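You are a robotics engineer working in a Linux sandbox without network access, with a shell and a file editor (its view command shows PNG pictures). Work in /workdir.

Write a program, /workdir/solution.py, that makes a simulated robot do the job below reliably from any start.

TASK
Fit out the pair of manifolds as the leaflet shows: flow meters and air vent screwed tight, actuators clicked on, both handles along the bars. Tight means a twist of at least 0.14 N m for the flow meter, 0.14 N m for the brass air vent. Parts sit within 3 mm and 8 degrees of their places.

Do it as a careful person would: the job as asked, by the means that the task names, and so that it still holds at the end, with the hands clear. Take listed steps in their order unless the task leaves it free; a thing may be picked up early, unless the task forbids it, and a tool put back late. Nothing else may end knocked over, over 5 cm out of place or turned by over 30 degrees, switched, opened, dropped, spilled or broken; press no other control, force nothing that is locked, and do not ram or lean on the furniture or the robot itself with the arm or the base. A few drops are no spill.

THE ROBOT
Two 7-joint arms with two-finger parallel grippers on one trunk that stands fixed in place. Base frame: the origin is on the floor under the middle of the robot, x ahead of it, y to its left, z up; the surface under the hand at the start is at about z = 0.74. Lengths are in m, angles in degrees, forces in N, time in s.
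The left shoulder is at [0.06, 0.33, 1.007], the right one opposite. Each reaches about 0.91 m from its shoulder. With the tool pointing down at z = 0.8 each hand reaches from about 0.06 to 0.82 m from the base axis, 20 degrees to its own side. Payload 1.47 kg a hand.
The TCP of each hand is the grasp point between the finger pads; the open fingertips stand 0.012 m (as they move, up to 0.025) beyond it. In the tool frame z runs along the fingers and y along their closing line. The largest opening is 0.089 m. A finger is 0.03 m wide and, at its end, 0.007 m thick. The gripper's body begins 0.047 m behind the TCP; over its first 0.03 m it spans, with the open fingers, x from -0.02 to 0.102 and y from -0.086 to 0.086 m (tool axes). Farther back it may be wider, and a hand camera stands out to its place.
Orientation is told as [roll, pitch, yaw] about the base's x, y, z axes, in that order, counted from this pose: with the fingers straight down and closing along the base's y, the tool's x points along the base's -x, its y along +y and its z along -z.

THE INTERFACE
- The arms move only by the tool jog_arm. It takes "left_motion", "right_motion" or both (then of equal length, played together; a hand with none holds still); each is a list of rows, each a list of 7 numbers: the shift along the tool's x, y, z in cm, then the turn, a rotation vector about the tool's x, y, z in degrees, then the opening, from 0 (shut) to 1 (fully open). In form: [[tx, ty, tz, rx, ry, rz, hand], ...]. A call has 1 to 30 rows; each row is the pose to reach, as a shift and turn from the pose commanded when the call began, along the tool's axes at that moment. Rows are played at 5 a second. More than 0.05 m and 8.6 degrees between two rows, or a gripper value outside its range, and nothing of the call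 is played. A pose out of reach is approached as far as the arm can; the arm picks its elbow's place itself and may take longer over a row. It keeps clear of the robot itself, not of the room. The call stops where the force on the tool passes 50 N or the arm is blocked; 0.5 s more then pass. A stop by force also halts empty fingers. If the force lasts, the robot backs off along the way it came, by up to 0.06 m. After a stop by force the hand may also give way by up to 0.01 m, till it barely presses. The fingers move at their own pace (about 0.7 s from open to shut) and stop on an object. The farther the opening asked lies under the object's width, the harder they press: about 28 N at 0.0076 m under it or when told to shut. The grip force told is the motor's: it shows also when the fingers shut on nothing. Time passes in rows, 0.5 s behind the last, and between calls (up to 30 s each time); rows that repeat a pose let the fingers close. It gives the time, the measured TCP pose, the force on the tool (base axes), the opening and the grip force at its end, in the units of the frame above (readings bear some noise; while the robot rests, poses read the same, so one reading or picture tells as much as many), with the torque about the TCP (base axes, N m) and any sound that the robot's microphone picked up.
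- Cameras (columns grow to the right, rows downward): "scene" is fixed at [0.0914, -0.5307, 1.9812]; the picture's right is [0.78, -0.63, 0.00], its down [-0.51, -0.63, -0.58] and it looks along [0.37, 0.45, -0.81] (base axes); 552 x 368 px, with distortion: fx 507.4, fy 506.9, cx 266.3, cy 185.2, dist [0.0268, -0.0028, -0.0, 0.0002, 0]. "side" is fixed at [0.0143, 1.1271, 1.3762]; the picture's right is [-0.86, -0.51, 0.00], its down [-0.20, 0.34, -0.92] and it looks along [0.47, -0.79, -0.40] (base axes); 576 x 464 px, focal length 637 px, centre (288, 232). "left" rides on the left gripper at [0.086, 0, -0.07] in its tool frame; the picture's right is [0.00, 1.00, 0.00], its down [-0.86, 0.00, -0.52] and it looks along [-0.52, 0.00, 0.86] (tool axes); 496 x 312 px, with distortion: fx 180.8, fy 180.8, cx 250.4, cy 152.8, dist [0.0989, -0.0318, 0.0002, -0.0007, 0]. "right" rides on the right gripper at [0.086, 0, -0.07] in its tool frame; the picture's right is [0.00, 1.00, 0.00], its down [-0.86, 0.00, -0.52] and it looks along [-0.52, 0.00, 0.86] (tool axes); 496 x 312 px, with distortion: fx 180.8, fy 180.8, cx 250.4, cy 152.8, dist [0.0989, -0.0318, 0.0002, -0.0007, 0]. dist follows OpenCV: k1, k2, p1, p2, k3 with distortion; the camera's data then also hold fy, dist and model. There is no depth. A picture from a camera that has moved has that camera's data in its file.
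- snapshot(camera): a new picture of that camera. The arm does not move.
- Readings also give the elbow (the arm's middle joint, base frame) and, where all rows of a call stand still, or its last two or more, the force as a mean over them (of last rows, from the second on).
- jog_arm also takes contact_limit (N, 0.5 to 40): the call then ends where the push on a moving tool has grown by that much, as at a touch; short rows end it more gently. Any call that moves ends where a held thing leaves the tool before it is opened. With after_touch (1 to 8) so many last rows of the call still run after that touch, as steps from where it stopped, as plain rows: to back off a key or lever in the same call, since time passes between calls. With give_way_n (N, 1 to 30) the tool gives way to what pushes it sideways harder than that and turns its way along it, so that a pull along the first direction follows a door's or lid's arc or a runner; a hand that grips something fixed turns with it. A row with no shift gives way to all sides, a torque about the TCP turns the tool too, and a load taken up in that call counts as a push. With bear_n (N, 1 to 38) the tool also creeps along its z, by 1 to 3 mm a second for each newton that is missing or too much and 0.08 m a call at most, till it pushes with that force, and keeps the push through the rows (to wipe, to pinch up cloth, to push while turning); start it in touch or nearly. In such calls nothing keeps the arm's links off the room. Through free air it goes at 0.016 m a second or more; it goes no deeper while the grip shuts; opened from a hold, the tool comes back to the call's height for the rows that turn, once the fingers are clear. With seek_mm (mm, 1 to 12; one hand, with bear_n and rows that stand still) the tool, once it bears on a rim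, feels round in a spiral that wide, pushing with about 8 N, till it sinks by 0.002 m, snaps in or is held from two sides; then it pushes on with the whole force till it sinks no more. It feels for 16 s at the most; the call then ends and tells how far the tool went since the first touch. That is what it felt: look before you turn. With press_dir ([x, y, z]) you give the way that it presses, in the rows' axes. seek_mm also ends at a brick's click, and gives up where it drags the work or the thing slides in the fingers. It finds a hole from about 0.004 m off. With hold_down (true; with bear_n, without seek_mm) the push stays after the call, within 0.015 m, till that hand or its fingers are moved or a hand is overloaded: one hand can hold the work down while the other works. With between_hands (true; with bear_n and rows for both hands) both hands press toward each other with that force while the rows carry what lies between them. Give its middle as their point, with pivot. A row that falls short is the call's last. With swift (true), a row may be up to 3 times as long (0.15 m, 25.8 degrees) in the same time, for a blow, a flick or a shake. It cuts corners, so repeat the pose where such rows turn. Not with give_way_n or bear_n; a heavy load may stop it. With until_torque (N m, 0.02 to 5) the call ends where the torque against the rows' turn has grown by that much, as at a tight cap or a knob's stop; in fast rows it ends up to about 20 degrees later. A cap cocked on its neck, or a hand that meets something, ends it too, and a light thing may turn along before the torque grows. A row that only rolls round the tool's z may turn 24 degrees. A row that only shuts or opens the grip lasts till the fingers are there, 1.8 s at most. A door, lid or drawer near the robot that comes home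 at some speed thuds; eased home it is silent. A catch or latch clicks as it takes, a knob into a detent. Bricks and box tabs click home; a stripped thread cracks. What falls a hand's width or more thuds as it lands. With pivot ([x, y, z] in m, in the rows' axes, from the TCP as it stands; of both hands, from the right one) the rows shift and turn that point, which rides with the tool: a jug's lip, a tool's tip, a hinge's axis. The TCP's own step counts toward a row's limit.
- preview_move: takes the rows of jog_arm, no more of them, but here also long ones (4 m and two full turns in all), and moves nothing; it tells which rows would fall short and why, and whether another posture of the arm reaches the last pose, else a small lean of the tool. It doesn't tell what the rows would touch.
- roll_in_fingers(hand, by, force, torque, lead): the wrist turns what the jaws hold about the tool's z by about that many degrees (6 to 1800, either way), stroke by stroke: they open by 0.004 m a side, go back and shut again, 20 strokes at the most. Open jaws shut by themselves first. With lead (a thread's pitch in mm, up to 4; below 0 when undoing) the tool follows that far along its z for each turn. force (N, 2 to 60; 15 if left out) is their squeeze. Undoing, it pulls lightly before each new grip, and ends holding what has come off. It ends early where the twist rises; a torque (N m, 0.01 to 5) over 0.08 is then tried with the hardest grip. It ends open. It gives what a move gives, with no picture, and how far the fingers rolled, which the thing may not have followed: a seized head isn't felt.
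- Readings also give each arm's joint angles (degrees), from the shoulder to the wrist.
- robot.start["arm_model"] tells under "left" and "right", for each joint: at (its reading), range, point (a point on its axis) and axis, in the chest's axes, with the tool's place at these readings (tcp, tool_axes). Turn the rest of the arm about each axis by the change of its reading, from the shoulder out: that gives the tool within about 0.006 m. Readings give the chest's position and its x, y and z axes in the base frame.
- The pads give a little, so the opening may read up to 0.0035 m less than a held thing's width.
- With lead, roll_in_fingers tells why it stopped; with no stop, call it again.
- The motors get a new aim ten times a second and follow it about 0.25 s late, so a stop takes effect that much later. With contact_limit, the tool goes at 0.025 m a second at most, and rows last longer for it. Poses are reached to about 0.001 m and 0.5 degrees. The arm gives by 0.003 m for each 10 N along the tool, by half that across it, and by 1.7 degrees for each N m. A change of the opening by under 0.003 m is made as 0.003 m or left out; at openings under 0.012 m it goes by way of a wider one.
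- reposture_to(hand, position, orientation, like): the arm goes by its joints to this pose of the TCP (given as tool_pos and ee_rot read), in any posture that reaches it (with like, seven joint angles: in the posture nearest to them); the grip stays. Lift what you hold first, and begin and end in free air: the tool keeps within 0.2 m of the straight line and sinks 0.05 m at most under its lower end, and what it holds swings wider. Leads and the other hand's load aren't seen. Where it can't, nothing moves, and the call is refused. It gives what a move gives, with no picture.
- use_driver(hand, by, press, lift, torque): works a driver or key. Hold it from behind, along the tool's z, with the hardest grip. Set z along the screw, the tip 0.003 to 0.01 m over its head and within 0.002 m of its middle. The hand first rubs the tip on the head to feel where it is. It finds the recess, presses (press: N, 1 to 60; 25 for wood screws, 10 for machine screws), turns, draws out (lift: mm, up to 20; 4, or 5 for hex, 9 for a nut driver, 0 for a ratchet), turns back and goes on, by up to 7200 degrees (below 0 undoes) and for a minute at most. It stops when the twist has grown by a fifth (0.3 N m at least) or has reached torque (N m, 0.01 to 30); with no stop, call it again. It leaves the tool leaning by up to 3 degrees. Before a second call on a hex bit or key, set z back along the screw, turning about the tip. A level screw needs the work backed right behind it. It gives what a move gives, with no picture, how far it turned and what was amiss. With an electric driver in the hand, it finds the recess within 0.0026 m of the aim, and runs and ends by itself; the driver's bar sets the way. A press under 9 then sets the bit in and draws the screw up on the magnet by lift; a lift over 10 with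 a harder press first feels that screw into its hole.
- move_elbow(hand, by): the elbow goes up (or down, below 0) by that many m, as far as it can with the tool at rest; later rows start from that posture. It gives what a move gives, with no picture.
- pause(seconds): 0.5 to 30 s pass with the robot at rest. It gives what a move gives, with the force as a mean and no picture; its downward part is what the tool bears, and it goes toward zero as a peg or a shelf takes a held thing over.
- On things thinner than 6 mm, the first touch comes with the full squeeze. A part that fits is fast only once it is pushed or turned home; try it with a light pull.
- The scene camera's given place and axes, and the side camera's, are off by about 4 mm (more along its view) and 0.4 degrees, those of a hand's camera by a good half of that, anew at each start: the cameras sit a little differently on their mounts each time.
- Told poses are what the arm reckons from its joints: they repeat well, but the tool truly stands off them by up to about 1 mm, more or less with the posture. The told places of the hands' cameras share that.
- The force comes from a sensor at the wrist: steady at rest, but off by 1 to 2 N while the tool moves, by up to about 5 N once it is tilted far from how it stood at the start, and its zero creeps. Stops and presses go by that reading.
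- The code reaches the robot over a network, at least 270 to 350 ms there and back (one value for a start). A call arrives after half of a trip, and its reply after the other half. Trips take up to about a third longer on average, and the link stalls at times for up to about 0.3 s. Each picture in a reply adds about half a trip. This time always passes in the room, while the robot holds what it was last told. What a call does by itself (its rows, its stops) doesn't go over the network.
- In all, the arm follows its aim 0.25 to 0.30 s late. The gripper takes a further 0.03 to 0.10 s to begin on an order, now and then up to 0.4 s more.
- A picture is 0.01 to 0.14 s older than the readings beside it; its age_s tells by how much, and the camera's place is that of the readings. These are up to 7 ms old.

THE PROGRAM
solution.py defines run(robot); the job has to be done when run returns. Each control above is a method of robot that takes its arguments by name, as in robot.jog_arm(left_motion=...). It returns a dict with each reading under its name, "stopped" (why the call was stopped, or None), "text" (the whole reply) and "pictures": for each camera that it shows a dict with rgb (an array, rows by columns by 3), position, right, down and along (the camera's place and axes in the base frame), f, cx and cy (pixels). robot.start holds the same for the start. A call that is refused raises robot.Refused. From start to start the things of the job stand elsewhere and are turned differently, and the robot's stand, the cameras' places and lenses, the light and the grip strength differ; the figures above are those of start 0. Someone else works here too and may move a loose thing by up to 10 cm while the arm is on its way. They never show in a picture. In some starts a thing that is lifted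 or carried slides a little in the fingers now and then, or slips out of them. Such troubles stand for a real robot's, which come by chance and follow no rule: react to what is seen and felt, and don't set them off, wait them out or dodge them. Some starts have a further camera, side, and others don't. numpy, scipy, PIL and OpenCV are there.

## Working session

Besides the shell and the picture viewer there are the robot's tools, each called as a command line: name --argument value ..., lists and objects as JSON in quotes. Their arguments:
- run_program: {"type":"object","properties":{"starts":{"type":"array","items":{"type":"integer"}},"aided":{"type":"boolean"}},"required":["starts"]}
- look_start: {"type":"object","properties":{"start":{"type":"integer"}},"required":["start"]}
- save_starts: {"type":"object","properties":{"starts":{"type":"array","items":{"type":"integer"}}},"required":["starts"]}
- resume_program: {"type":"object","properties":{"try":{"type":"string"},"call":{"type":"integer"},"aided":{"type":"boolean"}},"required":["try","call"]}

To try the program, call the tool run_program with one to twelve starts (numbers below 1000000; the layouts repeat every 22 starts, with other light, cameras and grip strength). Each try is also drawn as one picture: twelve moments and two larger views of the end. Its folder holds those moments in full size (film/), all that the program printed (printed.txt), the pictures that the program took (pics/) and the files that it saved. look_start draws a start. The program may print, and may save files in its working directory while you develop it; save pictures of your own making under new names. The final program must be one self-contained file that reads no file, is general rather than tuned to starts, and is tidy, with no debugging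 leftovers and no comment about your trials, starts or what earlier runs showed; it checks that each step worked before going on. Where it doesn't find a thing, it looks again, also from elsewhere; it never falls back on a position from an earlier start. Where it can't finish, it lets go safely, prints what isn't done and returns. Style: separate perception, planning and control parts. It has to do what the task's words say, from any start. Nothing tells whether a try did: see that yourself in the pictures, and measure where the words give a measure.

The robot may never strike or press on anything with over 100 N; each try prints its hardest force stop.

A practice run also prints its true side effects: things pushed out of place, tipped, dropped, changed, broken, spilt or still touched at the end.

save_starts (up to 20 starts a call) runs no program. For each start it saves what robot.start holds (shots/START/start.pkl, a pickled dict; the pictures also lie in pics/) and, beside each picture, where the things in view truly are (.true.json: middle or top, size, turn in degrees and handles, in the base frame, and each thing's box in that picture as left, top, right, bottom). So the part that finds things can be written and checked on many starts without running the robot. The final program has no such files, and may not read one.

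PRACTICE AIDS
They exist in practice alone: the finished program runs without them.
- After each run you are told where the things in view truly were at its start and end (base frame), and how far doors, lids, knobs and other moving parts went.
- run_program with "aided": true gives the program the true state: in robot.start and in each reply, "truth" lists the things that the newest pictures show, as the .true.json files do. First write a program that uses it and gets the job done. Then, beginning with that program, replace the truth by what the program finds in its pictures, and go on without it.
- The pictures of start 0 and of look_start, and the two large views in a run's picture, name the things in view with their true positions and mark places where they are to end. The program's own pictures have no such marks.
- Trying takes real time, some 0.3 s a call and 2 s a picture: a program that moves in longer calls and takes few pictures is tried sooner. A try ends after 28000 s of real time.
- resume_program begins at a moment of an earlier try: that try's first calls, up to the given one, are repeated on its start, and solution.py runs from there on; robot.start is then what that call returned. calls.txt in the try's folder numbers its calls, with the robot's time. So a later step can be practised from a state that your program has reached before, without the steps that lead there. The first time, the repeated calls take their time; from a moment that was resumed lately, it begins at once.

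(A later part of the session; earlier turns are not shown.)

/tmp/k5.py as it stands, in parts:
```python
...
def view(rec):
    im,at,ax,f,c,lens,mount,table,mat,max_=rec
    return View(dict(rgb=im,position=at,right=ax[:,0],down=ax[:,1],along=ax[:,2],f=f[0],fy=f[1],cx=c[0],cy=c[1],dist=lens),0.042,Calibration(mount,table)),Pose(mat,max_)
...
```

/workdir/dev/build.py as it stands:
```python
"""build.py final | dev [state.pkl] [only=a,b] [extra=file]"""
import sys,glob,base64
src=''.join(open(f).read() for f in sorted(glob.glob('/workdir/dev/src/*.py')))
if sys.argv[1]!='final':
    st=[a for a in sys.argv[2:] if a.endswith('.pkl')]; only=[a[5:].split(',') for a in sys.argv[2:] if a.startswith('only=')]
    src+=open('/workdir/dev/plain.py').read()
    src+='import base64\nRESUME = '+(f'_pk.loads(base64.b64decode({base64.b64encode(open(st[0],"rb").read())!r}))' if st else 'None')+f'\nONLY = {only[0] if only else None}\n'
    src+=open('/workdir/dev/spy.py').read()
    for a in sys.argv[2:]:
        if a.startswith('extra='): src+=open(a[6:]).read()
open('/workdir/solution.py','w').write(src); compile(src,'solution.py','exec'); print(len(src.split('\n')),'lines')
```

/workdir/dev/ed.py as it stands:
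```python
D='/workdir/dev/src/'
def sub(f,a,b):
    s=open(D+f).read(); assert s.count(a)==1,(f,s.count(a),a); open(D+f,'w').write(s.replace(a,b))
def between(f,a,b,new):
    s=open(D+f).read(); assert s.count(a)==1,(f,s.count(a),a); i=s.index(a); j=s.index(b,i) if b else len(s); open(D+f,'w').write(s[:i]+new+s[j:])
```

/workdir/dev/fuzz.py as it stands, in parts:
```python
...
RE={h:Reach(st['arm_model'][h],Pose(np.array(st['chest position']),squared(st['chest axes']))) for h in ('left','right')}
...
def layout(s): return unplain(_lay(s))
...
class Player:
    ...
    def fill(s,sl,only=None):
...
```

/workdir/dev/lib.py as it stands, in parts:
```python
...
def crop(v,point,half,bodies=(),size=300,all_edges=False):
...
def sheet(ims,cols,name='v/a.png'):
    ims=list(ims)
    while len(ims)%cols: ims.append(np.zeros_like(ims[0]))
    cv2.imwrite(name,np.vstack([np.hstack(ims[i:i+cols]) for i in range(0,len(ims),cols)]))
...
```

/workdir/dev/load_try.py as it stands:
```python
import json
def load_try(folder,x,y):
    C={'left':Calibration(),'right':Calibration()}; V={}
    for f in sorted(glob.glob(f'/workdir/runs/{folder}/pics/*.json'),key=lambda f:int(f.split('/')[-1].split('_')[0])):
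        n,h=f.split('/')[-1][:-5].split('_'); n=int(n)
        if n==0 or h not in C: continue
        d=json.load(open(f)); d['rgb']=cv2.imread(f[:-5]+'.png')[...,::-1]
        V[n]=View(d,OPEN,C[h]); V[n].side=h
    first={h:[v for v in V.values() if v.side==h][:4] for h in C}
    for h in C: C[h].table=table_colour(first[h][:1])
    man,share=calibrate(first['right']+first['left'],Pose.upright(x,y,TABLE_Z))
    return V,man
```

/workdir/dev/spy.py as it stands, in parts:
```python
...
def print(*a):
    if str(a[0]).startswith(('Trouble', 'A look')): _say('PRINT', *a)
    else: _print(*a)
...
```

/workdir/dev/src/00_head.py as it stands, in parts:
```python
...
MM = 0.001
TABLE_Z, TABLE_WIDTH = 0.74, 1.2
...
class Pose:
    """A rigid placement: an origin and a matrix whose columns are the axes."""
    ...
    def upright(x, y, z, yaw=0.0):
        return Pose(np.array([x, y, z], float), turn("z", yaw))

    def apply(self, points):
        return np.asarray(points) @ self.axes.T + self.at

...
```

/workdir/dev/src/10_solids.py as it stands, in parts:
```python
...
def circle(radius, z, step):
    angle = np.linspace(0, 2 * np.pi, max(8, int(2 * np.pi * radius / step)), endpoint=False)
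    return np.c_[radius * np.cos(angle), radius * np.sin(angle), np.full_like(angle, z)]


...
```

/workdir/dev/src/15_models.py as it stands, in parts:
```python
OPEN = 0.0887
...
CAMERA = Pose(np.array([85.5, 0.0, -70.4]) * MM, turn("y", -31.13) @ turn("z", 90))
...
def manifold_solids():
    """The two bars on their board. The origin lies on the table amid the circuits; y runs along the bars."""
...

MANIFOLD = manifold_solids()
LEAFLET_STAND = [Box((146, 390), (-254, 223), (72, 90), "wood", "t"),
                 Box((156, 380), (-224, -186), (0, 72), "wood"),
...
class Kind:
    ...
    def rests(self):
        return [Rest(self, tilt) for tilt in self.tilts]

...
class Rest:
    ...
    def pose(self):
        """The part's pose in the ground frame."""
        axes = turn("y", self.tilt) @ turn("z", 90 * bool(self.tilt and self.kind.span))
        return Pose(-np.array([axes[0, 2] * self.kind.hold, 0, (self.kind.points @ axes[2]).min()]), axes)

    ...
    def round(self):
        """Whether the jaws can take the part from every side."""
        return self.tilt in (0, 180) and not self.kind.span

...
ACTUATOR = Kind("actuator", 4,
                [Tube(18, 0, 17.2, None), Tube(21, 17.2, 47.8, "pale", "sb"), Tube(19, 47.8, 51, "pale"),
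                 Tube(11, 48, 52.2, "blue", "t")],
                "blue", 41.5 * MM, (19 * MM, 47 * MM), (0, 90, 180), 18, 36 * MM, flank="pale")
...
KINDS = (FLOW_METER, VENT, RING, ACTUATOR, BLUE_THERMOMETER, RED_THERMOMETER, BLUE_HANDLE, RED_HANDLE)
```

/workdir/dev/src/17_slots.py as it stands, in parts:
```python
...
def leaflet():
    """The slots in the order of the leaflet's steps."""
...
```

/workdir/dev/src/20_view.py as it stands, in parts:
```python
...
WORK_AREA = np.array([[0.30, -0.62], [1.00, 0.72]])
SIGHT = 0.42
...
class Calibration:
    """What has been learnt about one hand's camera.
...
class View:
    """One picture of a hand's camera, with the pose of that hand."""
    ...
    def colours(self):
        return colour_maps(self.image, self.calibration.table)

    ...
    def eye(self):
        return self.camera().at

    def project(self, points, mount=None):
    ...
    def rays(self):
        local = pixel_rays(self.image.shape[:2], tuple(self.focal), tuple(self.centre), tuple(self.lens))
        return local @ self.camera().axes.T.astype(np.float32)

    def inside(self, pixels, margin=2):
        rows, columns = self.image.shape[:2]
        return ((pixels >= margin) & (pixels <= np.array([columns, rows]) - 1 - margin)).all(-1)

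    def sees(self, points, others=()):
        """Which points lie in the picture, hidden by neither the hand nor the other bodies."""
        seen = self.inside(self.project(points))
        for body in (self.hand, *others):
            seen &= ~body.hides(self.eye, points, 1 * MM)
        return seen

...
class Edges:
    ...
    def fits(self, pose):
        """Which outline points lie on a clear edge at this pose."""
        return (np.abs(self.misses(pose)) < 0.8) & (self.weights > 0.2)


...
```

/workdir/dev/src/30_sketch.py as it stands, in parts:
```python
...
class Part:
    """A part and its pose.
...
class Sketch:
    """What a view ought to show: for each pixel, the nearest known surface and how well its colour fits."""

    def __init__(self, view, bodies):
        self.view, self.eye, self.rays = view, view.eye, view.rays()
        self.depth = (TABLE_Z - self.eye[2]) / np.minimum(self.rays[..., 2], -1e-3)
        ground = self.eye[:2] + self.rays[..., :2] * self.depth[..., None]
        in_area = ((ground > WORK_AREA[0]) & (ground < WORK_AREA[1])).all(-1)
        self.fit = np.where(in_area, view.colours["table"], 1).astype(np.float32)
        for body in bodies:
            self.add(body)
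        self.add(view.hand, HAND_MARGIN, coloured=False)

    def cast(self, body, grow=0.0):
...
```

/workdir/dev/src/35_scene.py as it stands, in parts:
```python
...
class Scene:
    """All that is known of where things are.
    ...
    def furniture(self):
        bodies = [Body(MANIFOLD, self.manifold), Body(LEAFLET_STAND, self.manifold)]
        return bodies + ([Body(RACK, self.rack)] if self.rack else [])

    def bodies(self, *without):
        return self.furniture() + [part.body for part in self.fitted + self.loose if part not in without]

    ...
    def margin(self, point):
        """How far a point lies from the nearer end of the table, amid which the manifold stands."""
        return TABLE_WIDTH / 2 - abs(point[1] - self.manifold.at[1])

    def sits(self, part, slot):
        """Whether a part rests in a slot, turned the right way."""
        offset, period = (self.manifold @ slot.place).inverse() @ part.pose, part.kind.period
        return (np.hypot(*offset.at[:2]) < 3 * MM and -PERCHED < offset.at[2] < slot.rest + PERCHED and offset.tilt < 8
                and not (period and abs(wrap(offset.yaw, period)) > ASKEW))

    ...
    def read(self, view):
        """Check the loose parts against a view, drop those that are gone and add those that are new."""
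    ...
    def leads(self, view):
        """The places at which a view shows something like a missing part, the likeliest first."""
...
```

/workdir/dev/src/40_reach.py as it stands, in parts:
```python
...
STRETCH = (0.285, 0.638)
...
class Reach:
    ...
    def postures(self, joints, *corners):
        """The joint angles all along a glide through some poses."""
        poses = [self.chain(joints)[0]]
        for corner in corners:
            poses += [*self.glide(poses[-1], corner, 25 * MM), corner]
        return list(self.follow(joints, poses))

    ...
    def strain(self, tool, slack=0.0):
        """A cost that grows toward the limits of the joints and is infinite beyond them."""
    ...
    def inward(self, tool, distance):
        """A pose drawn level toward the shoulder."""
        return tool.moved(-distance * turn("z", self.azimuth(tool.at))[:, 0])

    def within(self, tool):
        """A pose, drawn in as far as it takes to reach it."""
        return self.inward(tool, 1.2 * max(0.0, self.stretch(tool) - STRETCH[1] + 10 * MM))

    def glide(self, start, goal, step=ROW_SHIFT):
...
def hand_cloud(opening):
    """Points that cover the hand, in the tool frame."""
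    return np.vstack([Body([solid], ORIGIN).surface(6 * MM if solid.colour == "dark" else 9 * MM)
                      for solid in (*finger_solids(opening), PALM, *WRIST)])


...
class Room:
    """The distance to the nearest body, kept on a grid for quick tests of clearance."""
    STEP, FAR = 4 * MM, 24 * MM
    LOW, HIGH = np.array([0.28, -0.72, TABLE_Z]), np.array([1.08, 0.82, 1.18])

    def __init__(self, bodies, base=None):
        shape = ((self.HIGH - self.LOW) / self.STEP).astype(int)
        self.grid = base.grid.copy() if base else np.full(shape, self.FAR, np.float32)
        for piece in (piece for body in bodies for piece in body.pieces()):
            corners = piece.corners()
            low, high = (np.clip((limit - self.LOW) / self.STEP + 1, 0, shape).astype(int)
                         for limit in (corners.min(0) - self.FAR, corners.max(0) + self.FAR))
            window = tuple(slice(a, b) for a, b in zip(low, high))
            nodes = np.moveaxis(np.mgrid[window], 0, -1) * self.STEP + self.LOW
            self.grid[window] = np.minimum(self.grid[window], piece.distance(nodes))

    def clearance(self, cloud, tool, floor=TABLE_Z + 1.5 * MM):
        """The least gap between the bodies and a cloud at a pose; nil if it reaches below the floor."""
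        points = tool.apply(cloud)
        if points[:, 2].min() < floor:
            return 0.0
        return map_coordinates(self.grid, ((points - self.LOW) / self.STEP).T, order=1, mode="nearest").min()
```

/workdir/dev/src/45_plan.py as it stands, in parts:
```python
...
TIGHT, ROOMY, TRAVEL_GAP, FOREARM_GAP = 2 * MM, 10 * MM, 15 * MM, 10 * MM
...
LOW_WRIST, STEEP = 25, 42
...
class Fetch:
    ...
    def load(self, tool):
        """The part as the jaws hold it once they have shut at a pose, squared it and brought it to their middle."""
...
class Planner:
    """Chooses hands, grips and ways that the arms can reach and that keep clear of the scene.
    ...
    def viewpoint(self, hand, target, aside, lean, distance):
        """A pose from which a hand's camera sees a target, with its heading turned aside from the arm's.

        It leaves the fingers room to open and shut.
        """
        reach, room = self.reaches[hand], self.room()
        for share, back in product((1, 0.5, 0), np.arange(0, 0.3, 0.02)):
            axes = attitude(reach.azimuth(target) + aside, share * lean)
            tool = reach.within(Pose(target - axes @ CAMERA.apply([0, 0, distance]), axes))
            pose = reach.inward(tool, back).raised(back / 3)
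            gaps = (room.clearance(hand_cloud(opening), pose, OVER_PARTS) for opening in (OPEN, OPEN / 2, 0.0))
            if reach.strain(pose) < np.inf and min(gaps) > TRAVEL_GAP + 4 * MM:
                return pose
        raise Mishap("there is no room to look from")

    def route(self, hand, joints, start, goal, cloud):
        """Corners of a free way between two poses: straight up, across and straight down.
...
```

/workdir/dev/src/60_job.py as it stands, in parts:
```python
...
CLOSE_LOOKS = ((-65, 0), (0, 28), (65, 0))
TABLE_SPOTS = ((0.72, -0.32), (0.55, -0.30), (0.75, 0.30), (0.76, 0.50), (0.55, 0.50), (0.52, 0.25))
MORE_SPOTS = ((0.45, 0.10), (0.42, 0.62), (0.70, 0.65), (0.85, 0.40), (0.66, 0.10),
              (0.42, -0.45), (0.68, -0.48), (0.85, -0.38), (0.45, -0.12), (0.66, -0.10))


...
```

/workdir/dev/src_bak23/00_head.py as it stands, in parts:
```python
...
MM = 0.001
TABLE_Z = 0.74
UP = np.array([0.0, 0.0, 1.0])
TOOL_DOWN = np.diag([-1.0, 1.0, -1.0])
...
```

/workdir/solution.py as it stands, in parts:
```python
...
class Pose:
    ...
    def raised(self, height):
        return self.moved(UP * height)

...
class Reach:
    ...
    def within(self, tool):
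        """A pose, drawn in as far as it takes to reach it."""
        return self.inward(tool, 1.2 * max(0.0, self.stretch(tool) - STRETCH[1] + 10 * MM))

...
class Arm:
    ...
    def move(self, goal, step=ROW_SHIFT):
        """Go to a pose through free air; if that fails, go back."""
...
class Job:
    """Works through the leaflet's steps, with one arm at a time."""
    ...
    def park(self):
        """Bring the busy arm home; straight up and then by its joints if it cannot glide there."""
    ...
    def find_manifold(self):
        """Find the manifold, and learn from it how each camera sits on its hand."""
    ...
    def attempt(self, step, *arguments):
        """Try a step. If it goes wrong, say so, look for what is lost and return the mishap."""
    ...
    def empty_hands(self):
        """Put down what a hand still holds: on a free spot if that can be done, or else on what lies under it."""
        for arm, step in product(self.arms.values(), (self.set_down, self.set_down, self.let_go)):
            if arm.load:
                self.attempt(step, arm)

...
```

View /workdir/v/a.png

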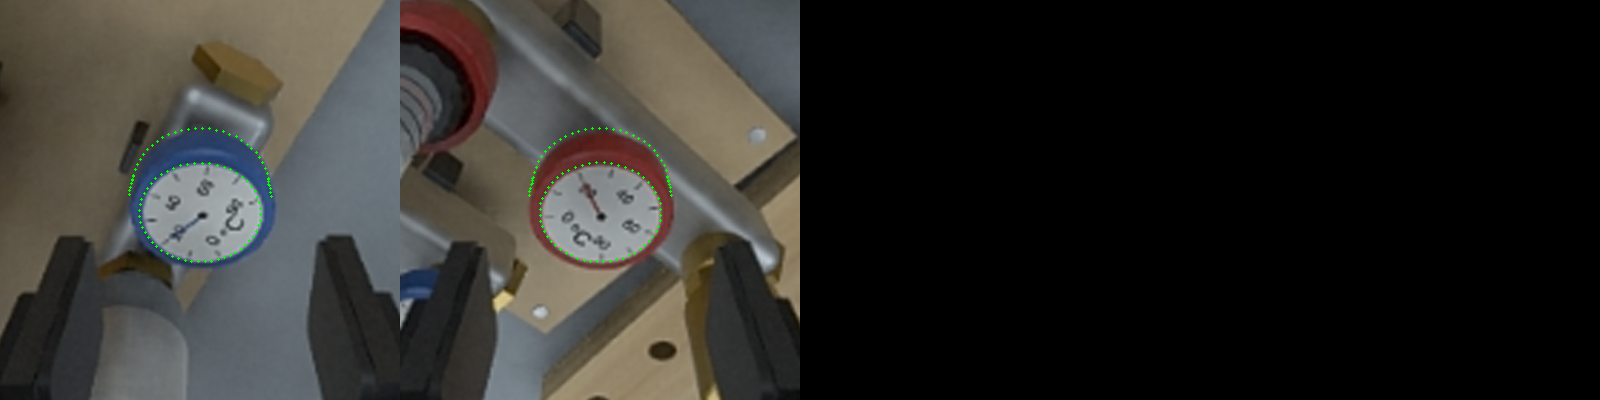

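```bash
cd /workdir; grep -n "Sketch(\|WORK_AREA\|TABLE_WIDTH\|margin(\|within(" dev/src/*.py | cut -c1-170; cat dev/src/25_manifold.py
```

```text
dev/src/00_head.py:18:TABLE_Z, TABLE_WIDTH = 0.74, 1.2
dev/src/20_view.py:6:WORK_AREA = np.array([[0.30, -0.62], [1.00, 0.72]])
dev/src/25_manifold.py:8:    points = np.stack(np.meshgrid(*np.linspace(*WORK_AREA, 90).T, [TABLE_Z]), -1).reshape(-1, 3)
dev/src/30_sketch.py:74:        in_area = ((ground > WORK_AREA[0]) & (ground < WORK_AREA[1])).all(-1)
dev/src/30_sketch.py:171:    sketch, level = Sketch(view, bodies), TABLE_Z + RACK_TOP * MM
dev/src/35_scene.py:32:    def margin(self, point):
dev/src/35_scene.py:34:        return TABLE_WIDTH / 2 - abs(point[1] - self.manifold.at[1])
dev/src/35_scene.py:55:        sketch = Sketch(view, self.furniture() + [part.body for part in self.fitted])
dev/src/35_scene.py:132:        sketch, fits = Sketch(view, self.bodies()), []
dev/src/35_scene.py:136:                if np.linalg.norm(place - sketch.eye) < SIGHT and self.margin(place) > 0:
dev/src/35_scene.py:144:        sketches, options = [Sketch(view, others) for view in views], []
dev/src/38_closeups.py:39:    if pose is None or Sketch(view, others).judge(Part(part.kind, pose)).novelty < -0.1:
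dev/src/40_reach.py:117:    def within(self, tool):
dev/src/45_plan.py:206:    over = reach.postures(reach.home_joints, reach.within(way[-1].raised(0.06)), way[-1])
dev/src/45_plan.py:256:            if not any(taken[:2]) and self.scene.margin(spot) > 0.12:
dev/src/45_plan.py:381:            tool = reach.within(Pose(target - axes @ CAMERA.apply([0, 0, distance]), axes))
dev/src/45_plan.py:400:            out, over = (reach.within(end.raised(level - end.at[2])) if end.at[2] < level - MM else end
dev/src/45_plan.py:403:            across = [out, *[reach.within(reach.inward(middle[len(middle) // 2], detour))] * bool(detour), over]
dev/src/60_job.py:45:                arm.move(arm.reach.within(arm.aim.raised(arm.reach.home.at[2] - arm.aim.at[2])))
dev/src/60_job.py:246:        arm.move(arm.reach.within(arm.aim.raised(SAG)), GENTLE)
dev/src/60_job.py:248:        self.travel(arm, arm.reach.within(fetch.way()[-1].raised(SAG)), step=GENTLE)


MOUNT_UNITS = np.array([MM, MM, MM, 1, 1, 1])


def table_colour(views):
    """The commonest colour of the work area, which is the table's."""
    points = np.stack(np.meshgrid(*np.linspace(*WORK_AREA, 90).T, [TABLE_Z]), -1).reshape(-1, 3)
    colours = np.vstack([sample(view.image, view.project(points[view.sees(points)])) for view in views])
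    tones = np.log(np.maximum(colours, 1))
    centre = np.median(tones, axis=0)
    for _ in range(5):
        off = tones - centre
        near = (np.abs(off.mean(1)) < 0.3) & (np.ptp(off, axis=1) < 0.2)
        centre = np.median(tones[near], axis=0) if near.any() else centre
    return np.exp(centre)


def manifold_marks():
    """Groups of points on the manifold: their colour, height, places and weight."""
    def around(x, ys, radius):
        return np.vstack([[x, y] + circle(radius, 0, radius)[:, :2] for y in ys])

    gaps = (60, 0, -60, -120)
    return [("brass", PORT_TOP, around(FLOW_X, (*CIRCUIT_YS, VENT_Y), 11), 1.0),
            ("brass", SEAT_TOP, around(RETURN_X, CIRCUIT_YS, 7), 1.0),
            ("pale", BAR_TOPS[FLOW_X], around(FLOW_X, gaps, 6), 0.5),
            ("pale", BAR_TOPS[RETURN_X], around(RETURN_X, gaps, 6), 0.5),
            ("red", BAR_TOPS[FLOW_X] + 3, around(FLOW_X, [111], 4), 0.5),
            ("blue", BAR_TOPS[RETURN_X] + 3, around(RETURN_X, [111], 4), 0.5)]


def spot_manifold(view):
    """The pose at which the manifold's colours fit a view best, and how well, from 0 to 1."""
    step, margin = 3 * MM, 85
    xs, ys = (np.arange(low - margin * step, high + margin * step, step) for low, high in ((0.45, 0.85), (-0.3, 0.3)))
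    grid = np.stack(np.meshgrid(xs, ys, indexing="ij"), -1)
    marks, maps = manifold_marks(), []
    for colour, height, _, _ in marks:
        pixels = view.project(np.dstack([grid, np.full(grid.shape[:2], TABLE_Z + height * MM)]))
        maps.append(cv2.blur(sample(view.colours[colour], pixels) * view.inside(pixels), (3, 3)))
    best = (-1.0, None)
    for yaw in np.arange(-30, 30.1, 1.5):
        score = 0
        for (_, _, places, weight), evidence in zip(marks, maps):
            for i, j in np.round(places * MM @ turn("z", yaw)[:2, :2].T / step).astype(int):
                score = score + weight / len(places) * evidence[margin + i:i - margin, margin + j:j - margin]
        i, j = np.unravel_index(score.argmax(), score.shape)
        if score[i, j] > best[0]:
            best = (score[i, j], Pose.upright(xs[margin + i], ys[margin + j], TABLE_Z, yaw))
    return best[1], best[0] / sum(mark[3] for mark in marks)


def shifted(pose, change):
    """A pose after a shift in millimetres and a turn about the vertical."""
    return Pose(pose.at + change[:3] * MM, turn("z", change[3]) @ pose.axes)


def calibrate(views, pose):
    """Fit the manifold's pose and the cameras' mounts together to its outlines in several views.

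    Returns the pose and the share of the outline points that found their edge.
    """
    calibrations = list({id(view.calibration): view.calibration for view in views}.values())
    slot = {id(calibration): 3 + 6 * k for k, calibration in enumerate(calibrations)}
    spread = np.tile([3, 3, 3, 0.3, 0.3, 0.3], len(calibrations))
    start, values = pose, np.r_[0, 0, 0, np.concatenate([c.mount / MOUNT_UNITS for c in calibrations])]

    def residuals(values, found, scale):
        pose = shifted(start, np.insert(values[:3], 2, 0))
        mounts = [values[slot[id(edges.view.calibration)]:][:6] * MOUNT_UNITS for edges in found]
        misses = [0.2 * edges.weights * soften(edges.misses(pose, mount), scale) for edges, mount in zip(found, mounts)]
        return np.concatenate([*misses, values[3:] / spread])

    for reach in (7, 6, 5, 4, 3, 2.5, 2, 1.5):
        found = [find_edges(view, Body(MANIFOLD, pose), reach) for view in views]
        values = least_squares(residuals, values, max_nfev=6, args=(found, reach / 3)).x
        pose = shifted(start, np.insert(values[:3], 2, 0))
        for calibration in calibrations:
            calibration.mount = values[slot[id(calibration)]:][:6] * MOUNT_UNITS
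    return pose, float(np.concatenate([edges.fits(pose) for edges in found]).mean())
```

```bash
cd /workdir; export OMP_NUM_THREADS=1; python - <<'E'
exec(open('dev/ed.py').read())
sub('00_head.py','TABLE_Z, TABLE_WIDTH = 0.74, 1.2\n','TABLE_Z = 0.74\n')
sub('20_view.py','WORK_AREA = np.array([[0.30, -0.62], [1.00, 0.72]])\n','')
sub('25_manifold.py','MOUNT_UNITS = np.array([MM, MM, MM, 1, 1, 1])\n','WORK_AREA = np.array([[0.30, -0.62], [1.00, 0.72]])\nMOUNT_UNITS = np.array([MM, MM, MM, 1, 1, 1])\n')
sub('15_models.py','''MANIFOLD = manifold_solids()
''','''def table_margin(manifold, points):
    """How far points lie inside the edges of the table, on which the manifold is fixed."""
    places = (points - manifold.at)[..., :2] / MM
    return np.minimum(places - TABLE_TOP[0], TABLE_TOP[1] - places).min(-1) * MM


MANIFOLD = manifold_solids()
TABLE_TOP = np.array([(-400, -595), (345, 595)])
''')
sub('30_sketch.py','''    """What a view ought to show: for each pixel, the nearest known surface and how well its colour fits."""
''','''    """What a view ought to show: for each pixel, the nearest known surface and how well its colour fits.

    The first of the known bodies is the manifold.
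    """
''')
sub('30_sketch.py','''        ground = self.eye[:2] + self.rays[..., :2] * self.depth[..., None]
        in_area = ((ground > WORK_AREA[0]) & (ground < WORK_AREA[1])).all(-1)
        self.fit = np.where(in_area, view.colours["table"], 1).astype(np.float32)
''','''        on_table = table_margin(bodies[0].pose, self.eye + self.rays * self.depth[..., None]) > 0
        self.fit = np.where(on_table, view.colours["table"], 1).astype(np.float32)
''')
between('35_scene.py','    def margin(self, point):','    def sits(','')
sub('35_scene.py','self.margin(place) > 0','table_margin(self.manifold, place) > 0')
sub('45_plan.py','self.scene.margin(spot) > 0.12','table_margin(self.scene.manifold, spot) > 0.12')
sub('40_reach.py','np.array([0.28, -0.72, TABLE_Z])','np.array([0.16, -0.72, TABLE_Z])')
sub('40_reach.py','''        """A pose, drawn in as far as it takes to reach it."""
        return self.inward(tool, 1.2 * max(0.0, self.stretch(tool) - STRETCH[1] + 10 * MM))
''','''        """A pose, drawn in or pushed out as far as it takes to reach it."""
        stretch = self.stretch(tool)
        return self.inward(tool, 1.2 * (stretch - np.clip(stretch, STRETCH[0] + 5 * MM, STRETCH[1] - 10 * MM)))
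''')
E
cat > /tmp/m2.py <<'E'
exec(open('/workdir/dev/fuzz.py').read()); exec(open('/workdir/dev/load_try.py').read())
V,man=load_try('037_start109',0.655,0.025)
S=Scene(man); S.upset=True; slots=leaflet()
for sl in slots[:9]: sl.part=Part(sl.kind,man@sl.place); S.fitted.append(sl.part)
for k in KINDS[4:]: S.fitted.append(Part(k,Pose(np.array([0,0,-5.]))))
goal=np.array([0.291,-0.019,0.761]); ims=[]
for k in sorted(V):
    if not 590<k<770: continue
    v=V[k]; d=np.linalg.norm(goal-v.eye)
    if v.sees(goal[None])[0] and d<0.5:
        L=S.leads(v); hit=[i for i,p in enumerate(L) if np.linalg.norm(p-goal)<0.04]
        print(k,v.side,'d %.2f'%d,'leads',len(L),'hit',hit,flush=True); ims.append(crop(v,goal,0.08,size=250))
sheet(ims[:18],6)
E
python /tmp/m2.py
```

```text
600 left d 0.36 leads 8 hit [4]
613 left d 0.47 leads 4 hit []
615 left d 0.47 leads 6 hit []
675 right d 0.47 leads 3 hit []
681 right d 0.48 leads 3 hit []
725 right d 0.49 leads 3 hit []
743 right d 0.48 leads 4 hit []
```

View /workdir/v/a.png

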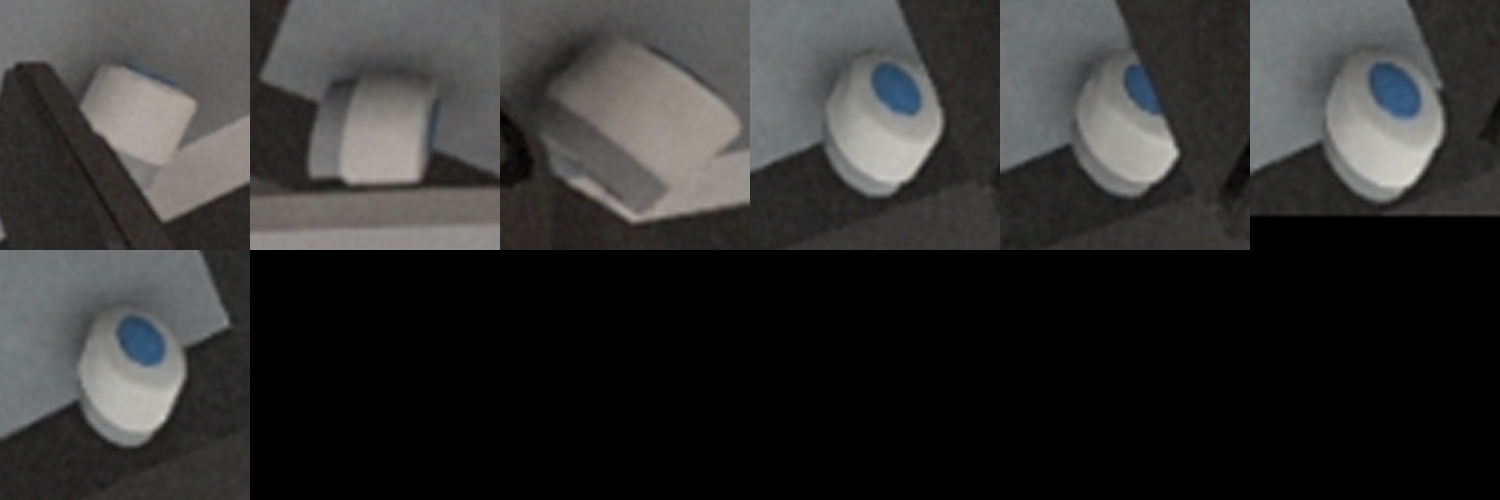

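```bash
cd /workdir; export OMP_NUM_THREADS=1; cat > /tmp/m3.py <<'E'
exec(open('/workdir/dev/fuzz.py').read())
import json
d=json.load(open('/workdir/start0/pics/000_left.json'))
def fake(tool):
    c=tool@CAMERA
    return View(dict(d,rgb=np.zeros((312,496,3),np.uint8),position=c.at,right=c.axes[:,0],down=c.axes[:,1],along=c.axes[:,2]),OPEN,Calibration())
EXTRA=eval(sys.argv[1]) if len(sys.argv)>1 else ()
ims=[]
for lay in (0,5,12,13,14):
    S=layout(lay); S.loose=[]; P=Planner(S,RE); M=S.manifold
    xs,ys=np.arange(0.18,1.0,0.01),np.arange(-0.65,0.8,0.01)
    G=np.stack(np.meshgrid(xs,ys,[0.76],indexing='ij'),-1).reshape(-1,3); cnt=np.zeros(len(G)); left=[]
    for x,y in TABLE_SPOTS+MORE_SPOTS+tuple(EXTRA):
        away = min(np.linalg.norm(r.shoulder[:2] - [x, y]) for r in RE.values())
        lean = np.interp(away, (0.3, 0.48, 0.66, 0.85), (0, 28, 28, STEEP - 1)); h='left' if y>0 else 'right'
        try:
            tool=P.viewpoint(h,np.array([x,y,TABLE_Z]),0,lean,0.31); P.route(h,RE[h].home_joints,RE[h].home,tool,hand_cloud(OPEN))
        except Mishap as e: left.append((x,y,str(e))); continue
        v=fake(tool); ok=v.sees(G,S.furniture())&(np.linalg.norm(G-v.eye,axis=1)<SIGHT-0.02)&v.inside(v.project(G),12)
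        cnt+=ok
    im=np.array([[0,0,255],[0,200,255],[0,200,0]],np.uint8)[np.minimum(cnt,2).astype(int)]; im[table_margin(M,G)<0]=60
    im=cv2.resize(im.reshape(len(xs),len(ys),3)[::-1,::-1],None,fx=4,fy=4,interpolation=cv2.INTER_NEAREST); ims.append(im); print(lay,M.at[:2].round(2),left)
sheet(ims,3)
E
python /tmp/m3.py
```

```text
0 [0.66 0.03] []
5 [0.61 0.07] []
12 [ 0.61 -0.03] []
13 [0.61 0.18] []
14 [0.65 0.13] []
```

View /workdir/v/a.png

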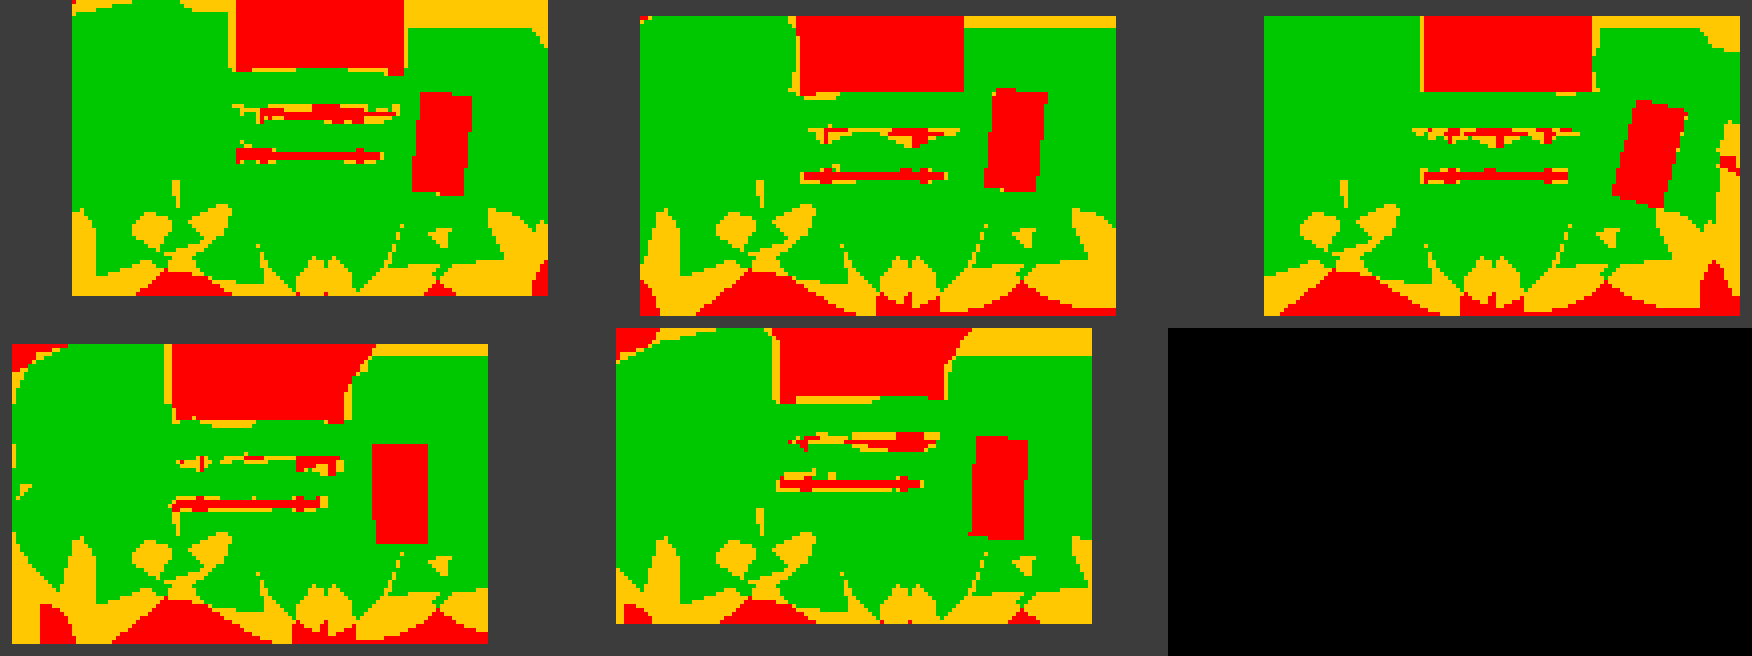

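```bash
cd /workdir; export OMP_NUM_THREADS=1; python /tmp/m3.py "((0.33,0.33),(0.30,0.02),(0.33,-0.33))"; cat > /tmp/m4.py <<'E'
exec(open('/workdir/dev/fuzz.py').read())
import json
d=json.load(open('/workdir/start0/pics/000_left.json'))
def fake(tool):
    c=tool@CAMERA
    return View(dict(d,rgb=np.zeros((312,496,3),np.uint8),position=c.at,right=c.axes[:,0],down=c.axes[:,1],along=c.axes[:,2]),OPEN,Calibration())
rng=np.random.default_rng(1)
for x in (0.24,0.29,0.35):
  for y in (-0.02,0.1,0.2,0.33,0.45):
    S=layout(5); slots=leaflet(); M=S.manifold
    for sl in slots[:12]:
        p=min((p for p in S.loose if p.kind is sl.kind),key=lambda p:p.pose.at[0]); S.loose.remove(p)
        if sl is not slots[11]: p.pose=M@sl.place; sl.part=p; S.fitted.append(p)
    P=Planner(S,RE); h='left' if y>0 else 'right'; t=np.array([x,y,0.76]); looks=[]; at=RE[h].home; Q=RE[h].home_joints
    for aside,lean in CLOSE_LOOKS:
        try:
            tool=P.viewpoint(h,t,aside,lean,0.19); r=P.route(h,Q,at,tool,hand_cloud(OPEN)); PP=RE[h].postures(Q,*r); Q=PP[-1]; at=tool; v=fake(tool)
            pts=t+circle(0.025,0,0.01); looks.append('%.2f/%.2f%s'%(v.sees(pts).mean(),np.linalg.norm(t-v.eye),'' if all(map(RE[h].sound,PP)) else 'U'))
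        except Mishap as e: looks.append(str(e)[-10:])
    yaw=rng.uniform(0,360); S.loose.append(Part(ACTUATOR,Pose.upright(x,y,TABLE_Z,yaw)@ACTUATOR.rests[1].pose,stray=True))
    PL=Player(S); ok=PL.fill(slots[11],True); print(x,y,round(yaw),looks,ok,*PL.out,flush=True)
E
timeout 550 python /tmp/m4.py
```

```text
0 [0.66 0.03] []
5 [0.61 0.07] []
12 [ 0.61 -0.03] []
13 [0.61 0.18] []
14 [0.65 0.13] []
0.24 -0.02 184 ['1.00/0.19', '1.00/0.19', '1.00/0.19'] True a2:l-25>l65
0.24 0.1 342 [' look from', '0.00/0.30', ' look from'] True a2:l-20>l70
0.24 0.2 52 [' look from', '0.00/0.35', ' look from'] True a2:r-25>l65
0.24 0.33 342 [' look from', ' look from', ' look from'] True a2:r30>l60
0.24 0.45 112 [' look from', '0.27/0.33', ' look from'] True a2:l60>l30
0.29 -0.02 152 ['1.00/0.19', '1.00/0.19', '1.00/0.19'] True a2:r40>l50
0.29 0.1 298 [' look from', '0.20/0.27', ' look from'] True a2:l-20>l70
0.29 0.2 147 [' look from', '0.00/0.32', ' look from'] True a2:r40>l50
0.29 0.33 198 [' look from', '0.00/0.35', ' look from'] True a2:r40>l50
0.29 0.45 10 [' look from', '0.00/0.33', ' look from'] True a2:l-25>l65
0.35 -0.02 271 ['1.00/0.19', '1.00/0.19', '1.00/0.19'] True a2:l-20>l70
0.35 0.1 194 ['1.00/0.19', '1.00/0.19', '1.00/0.19'] True a2:r40>l50
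0.35 0.2 119 [' look from', '0.00/0.28', ' look from'] True a2:r-25>l65
0.35 0.33 284 [' look from', '0.00/0.30', ' look from'] True a2:l50>l40
0.35 0.45 109 [' look from', '0.00/0.28', ' look from'] True a2:l50>l40
```

View /workdir/v/a.png

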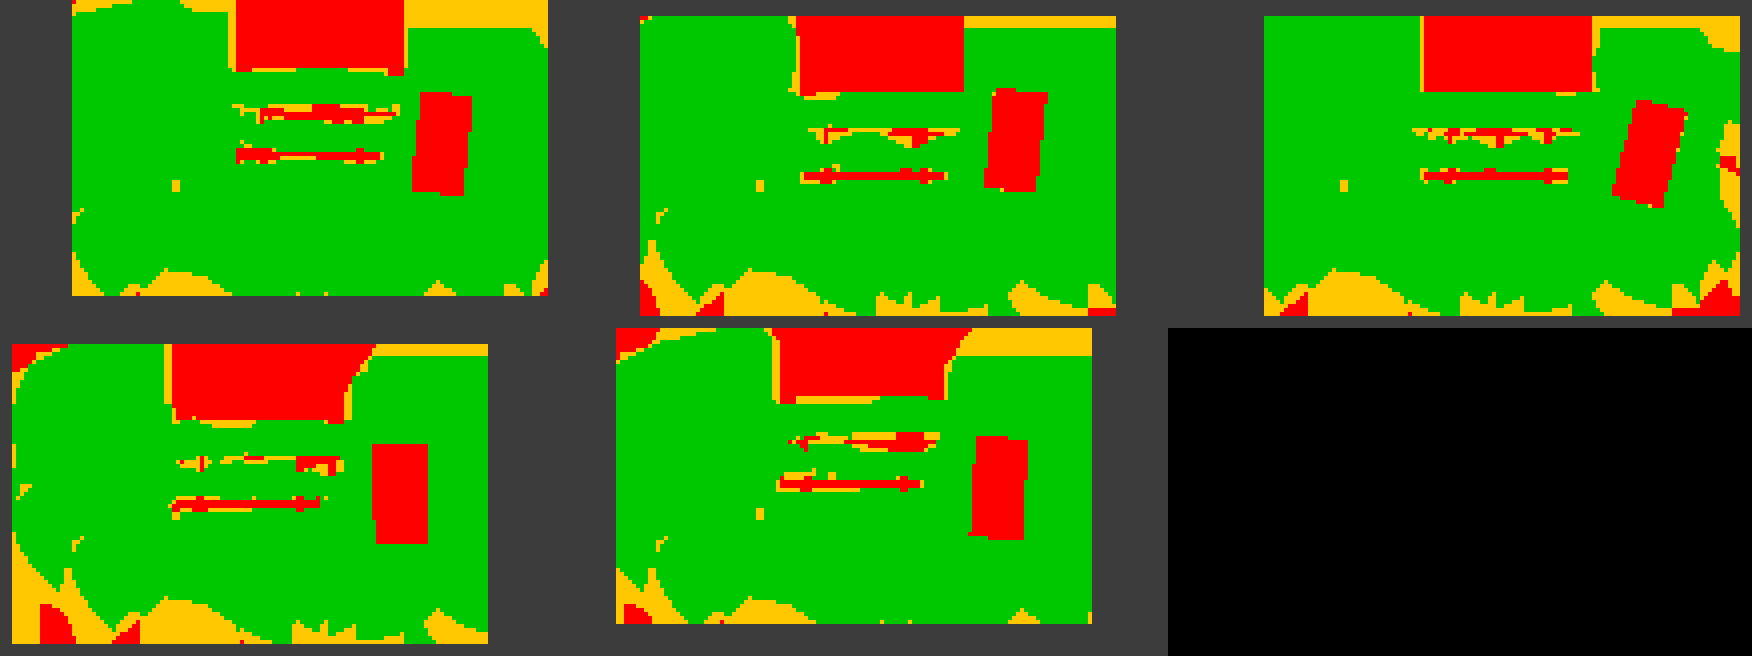

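```bash
cd /workdir; export OMP_NUM_THREADS=1; python - <<'E'
exec(open('dev/ed.py').read())
sub('40_reach.py','''        """A pose, drawn in or pushed out as far as it takes to reach it."""
        stretch = self.stretch(tool)
        return self.inward(tool, 1.2 * (stretch - np.clip(stretch, STRETCH[0] + 5 * MM, STRETCH[1] - 10 * MM)))
''','''        """A pose, drawn in as far as it takes to reach it."""
        return self.inward(tool, 1.2 * max(0.0, self.stretch(tool) - STRETCH[1] + 10 * MM))
''')
sub('45_plan.py','''        for share, back in product((1, 0.5, 0), np.arange(0, 0.3, 0.02)):
''','''        for farther, share, back in product(np.arange(0, 0.2, 0.04), (1, 0.5, 0), np.arange(0, 0.3, 0.02)):
''')
sub('45_plan.py','CAMERA.apply([0, 0, distance])','CAMERA.apply([0, 0, distance + farther])')
sub('60_job.py','''MORE_SPOTS = ((0.45, 0.10), (0.42, 0.62), (0.70, 0.65), (0.85, 0.40), (0.66, 0.10),
              (0.42, -0.45), (0.68, -0.48), (0.85, -0.38), (0.45, -0.12), (0.66, -0.10))
''','''MORE_SPOTS = ((0.45, 0.10), (0.42, 0.62), (0.70, 0.65), (0.85, 0.40), (0.66, 0.10), (0.30, 0.02), (0.33, 0.33),
              (0.42, -0.45), (0.68, -0.48), (0.85, -0.38), (0.45, -0.12), (0.66, -0.10), (0.33, -0.33))
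''')
E
python /tmp/m3.py; timeout 500 python /tmp/m4.py
```

```text
0 [0.66 0.03] []
5 [0.61 0.07] []
12 [ 0.61 -0.03] []
13 [0.61 0.18] []
14 [0.65 0.13] []
0.24 -0.02 184 ['1.00/0.19', '1.00/0.19', '1.00/0.19'] True a2:l-25>l65
0.24 0.1 342 ['1.00/0.27', '1.00/0.27', '1.00/0.27'] True a2:l-20>l70
0.24 0.2 52 ['1.00/0.40', '0.47/0.40', '1.00/0.40'] True a2:r-25>l65
0.24 0.33 342 ['o free way', '0.67/0.39U', 'o free way'] True a2:r30>l60
0.24 0.45 112 ['1.00/0.40', '0.47/0.40', '1.00/0.40'] True a2:l60>l30
0.29 -0.02 152 ['1.00/0.19', '1.00/0.19', '1.00/0.19'] True a2:r40>l50
0.29 0.1 298 ['1.00/0.23', '1.00/0.23', '1.00/0.23'] True a2:l-20>l70
0.29 0.2 147 ['1.00/0.31', '1.00/0.27', '1.00/0.31'] True a2:r40>l50
0.29 0.33 198 ['1.00/0.41', '0.53/0.40', '1.00/0.41'] True a2:r40>l50
0.29 0.45 10 ['1.00/0.31', '1.00/0.27', '1.00/0.31'] True a2:l-25>l65
0.35 -0.02 271 ['1.00/0.19', '1.00/0.19', '1.00/0.19'] True a2:l-20>l70
0.35 0.1 194 ['1.00/0.19', '1.00/0.19', '1.00/0.19'] True a2:r40>l50
0.35 0.2 119 ['1.00/0.23', '1.00/0.23', '1.00/0.23'] True a2:r-25>l65
0.35 0.33 284 ['1.00/0.27', '1.00/0.27', '1.00/0.27'] True a2:l50>l40
0.35 0.45 109 ['1.00/0.27', '1.00/0.23', '1.00/0.27'] True a2:l50>l40
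```

```bash
cd /workdir; export OMP_NUM_THREADS=1; python - <<'E'
exec(open('dev/ed.py').read())
sub('45_plan.py','''            if reach.strain(pose) < np.inf and min(gaps) > TRAVEL_GAP + 4 * MM:
''','''            if reach.stretch(tool) > STRETCH[0] and reach.strain(pose) < np.inf and min(gaps) > TRAVEL_GAP + 4 * MM:
''')
E
python /tmp/m3.py; timeout 500 python /tmp/m4.py; sed -n '/def viewpoint/,/def route/p' dev/src/45_plan.py; python dev/build.py final; python dev/lint.py; grep -n "" runs/037_start109/calls.txt | sed -n 560,600p | tr '\n' ';'; ls runs/037_start109/pics | grep png | sort -n | awk -F_ '$1>540 && $1<603' | tr '\n' ' '
```

```text
0 [0.66 0.03] []
5 [0.61 0.07] []
12 [ 0.61 -0.03] []
13 [0.61 0.18] []
14 [0.65 0.13] []
0.24 -0.02 184 ['1.00/0.19', '1.00/0.19', '1.00/0.19'] True a2:l-25>l65
0.24 0.1 342 ['1.00/0.27', '1.00/0.27', '1.00/0.27'] True a2:l-20>l70
0.24 0.2 52 ['1.00/0.35', '1.00/0.31', '1.00/0.35'] True a2:r-25>l65
0.24 0.33 342 [' look from', '1.00/0.35', ' look from'] True a2:r30>l60
0.24 0.45 112 ['1.00/0.35', '1.00/0.31', '1.00/0.35'] True a2:l60>l30
0.29 -0.02 152 ['1.00/0.19', '1.00/0.19', '1.00/0.19'] True a2:r40>l50
0.29 0.1 298 ['1.00/0.23', '1.00/0.23', '1.00/0.23'] True a2:l-20>l70
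0.29 0.2 147 ['1.00/0.31', '1.00/0.27', '1.00/0.31'] True a2:r40>l50
0.29 0.33 198 ['1.00/0.35', '1.00/0.31', '1.00/0.35'] True a2:r40>l50
0.29 0.45 10 ['1.00/0.31', '1.00/0.27', '1.00/0.31'] True a2:l-25>l65
0.35 -0.02 271 ['1.00/0.19', '1.00/0.19', '1.00/0.19'] True a2:l-20>l70
0.35 0.1 194 ['1.00/0.19', '1.00/0.19', '1.00/0.19'] True a2:r40>l50
0.35 0.2 119 ['1.00/0.23', '1.00/0.23', '1.00/0.23'] True a2:r-25>l65
0.35 0.33 284 ['1.00/0.27', '1.00/0.27', '1.00/0.27'] True a2:l50>l40
0.35 0.45 109 ['1.00/0.27', '1.00/0.23', '1.00/0.27'] True a2:l50>l40
    def viewpoint(self, hand, target, aside, lean, distance):
        """A pose from which a hand's camera sees a target, with its heading turned aside from the arm's.

        It leaves the fingers room to open and shut.
        """
        reach, room = self.reaches[hand], self.room()
        for farther, share, back in product(np.arange(0, 0.2, 0.04), (1, 0.5, 0), np.arange(0, 0.3, 0.02)):
            axes = attitude(reach.azimuth(target) + aside, share * lean)
            tool = reach.within(Pose(target - axes @ CAMERA.apply([0, 0, distance + farther]), axes))
            pose = reach.inward(tool, back).raised(back / 3)
            gaps = (room.clearance(hand_cloud(opening), pose, OVER_PARTS) for opening in (OPEN, OPEN / 2, 0.0))
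            if reach.stretch(tool) > STRETCH[0] and reach.strain(pose) < np.inf and min(gaps) > TRAVEL_GAP + 4 * MM:
                return pose
        raise Mishap("there is no room to look from")

    def route(self, hand, joints, start, goal, cloud):
2501 lines
undefined []
attrs ['Refused', 'x']
unused []
long []
560:560 1287.9 s snapshot;561:561 1291.4 s jog_arm;562:562 1291.7 s snapshot;563:563 1297.6 s jog_arm;564:564 1298.0 s snapshot;565:565 1302.1 s jog_arm;566:566 1302.5 s snapshot;567:567 1303.8 s jog_arm;568:568 1307.1 s jog_arm;569:569 1309.0 s jog_arm;570:570 1309.4 s snapshot;571:571 1313.7 s jog_arm;572:572 1314.0 s snapshot;573:573 1319.0 s jog_arm;574:574 1319.3 s snapshot;575:575 1323.8 s jog_arm;576:576 1324.1 s snapshot;577:577 1327.6 s jog_arm;578:578 1327.9 s snapshot;579:579 1331.4 s jog_arm;580:580 1331.8 s snapshot;581:581 1337.0 s jog_arm;582:582 1337.3 s snapshot;583:583 1340.8 s jog_arm;584:584 1341.2 s snapshot;585:585 1344.6 s jog_arm;586:586 1345.0 s snapshot;587:587 1353.1 s jog_arm;588:588 1353.4 s snapshot;589:589 1357.0 s jog_arm;590:590 1357.3 s snapshot;591:591 1361.0 s jog_arm;592:592 1361.3 s snapshot;593:593 1366.9 s jog_arm;594:594 1367.2 s snapshot;595:595 1371.9 s jog_arm;596:596 1372.2 s snapshot;597:597 1375.5 s jog_arm;598:598 1377.7 s reposture_to;599:599 1380.2 s jog_arm;600:600 1380.6 s snapshot;545_left.png 551_left.png 554_left.png 557_left.png 564_left.png 566_left.png 568_left.png 570_left.png 572_left.png 577_right.png 580_right.png 582_right.png 584_right.png 586_right.png 588_right.png 592_left.png 594_left.png 596_left.png 598_left.png 600_left.png 602_left.png 
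```

```bash
cd /workdir; grep -n "" runs/037_start109/calls.txt | sed -n 528,562p | cut -d: -f2- | tr '\n' ';'; cat > dev/e_edge.py <<'E'

def run(robot):
    job = Job(robot)
    old = Planner.__init__
    def init(self, scene, reaches):
        scene.fitted = []
        for slot in job.slots[:9]:
            slot.part, slot.done = Part(slot.kind, scene.manifold @ slot.place), True
            scene.fitted.append(slot.part)
        old(self, scene, reaches)
    Planner.__init__ = init
    for arm in job.arms.values():
        arm.move(arm.reach.within(arm.aim.raised(max(0.0, 1.03 - arm.aim.at[2]))))
    job.find_manifold()
    S = job.scene
    def show(tag):
        print(tag, job.link.readings["time"], [(p.kind.name[:6], p.pose.at.round(3).tolist(), round(p.pose.tilt)) for p in S.loose], flush=True)
    show("surveyed")
    job.attempt(job.search, ACTUATOR, (S.manifold @ job.slots[9].place).at)
    show("searched")
    for slot in job.slots[9:]:
        patience, job.link.snapped, job.planner.tried = 6, False, []
        while patience > 0 and not slot.done:
            patience -= 3 if isinstance(job.attempt(job.fill, slot), Impasse) else 1
            job.empty_hands()
        show(f"{slot.name} {slot.done}")
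    job.park()
E
python dev/build.py final; cat dev/e_edge.py >> solution.py
```

```text
528 1208.6 s snapshot;529 1212.1 s jog_arm;530 1212.4 s snapshot;531 1219.1 s jog_arm;532 1220.6 s reposture_to;533 1224.4 s jog_arm;534 1224.7 s snapshot;535 1228.8 s jog_arm;536 1229.1 s snapshot;537 1232.8 s jog_arm;538 1233.1 s snapshot;539 1236.6 s jog_arm;540 1237.0 s snapshot;541 1245.8 s jog_arm;542 1246.1 s snapshot;543 1249.7 s jog_arm;544 1250.1 s snapshot;545 1253.6 s jog_arm;546 1253.9 s snapshot;547 1257.4 s jog_arm;548 1257.8 s snapshot;549 1265.2 s jog_arm;550 1265.5 s snapshot;551 1269.0 s jog_arm;552 1269.3 s snapshot;553 1272.9 s jog_arm;554 1273.2 s snapshot;555 1279.4 s jog_arm;556 1279.7 s snapshot;557 1283.8 s jog_arm;558 1284.1 s snapshot;559 1287.6 s jog_arm;560 1287.9 s snapshot;561 1291.4 s jog_arm;562 1291.7 s snapshot;2501 lines
```

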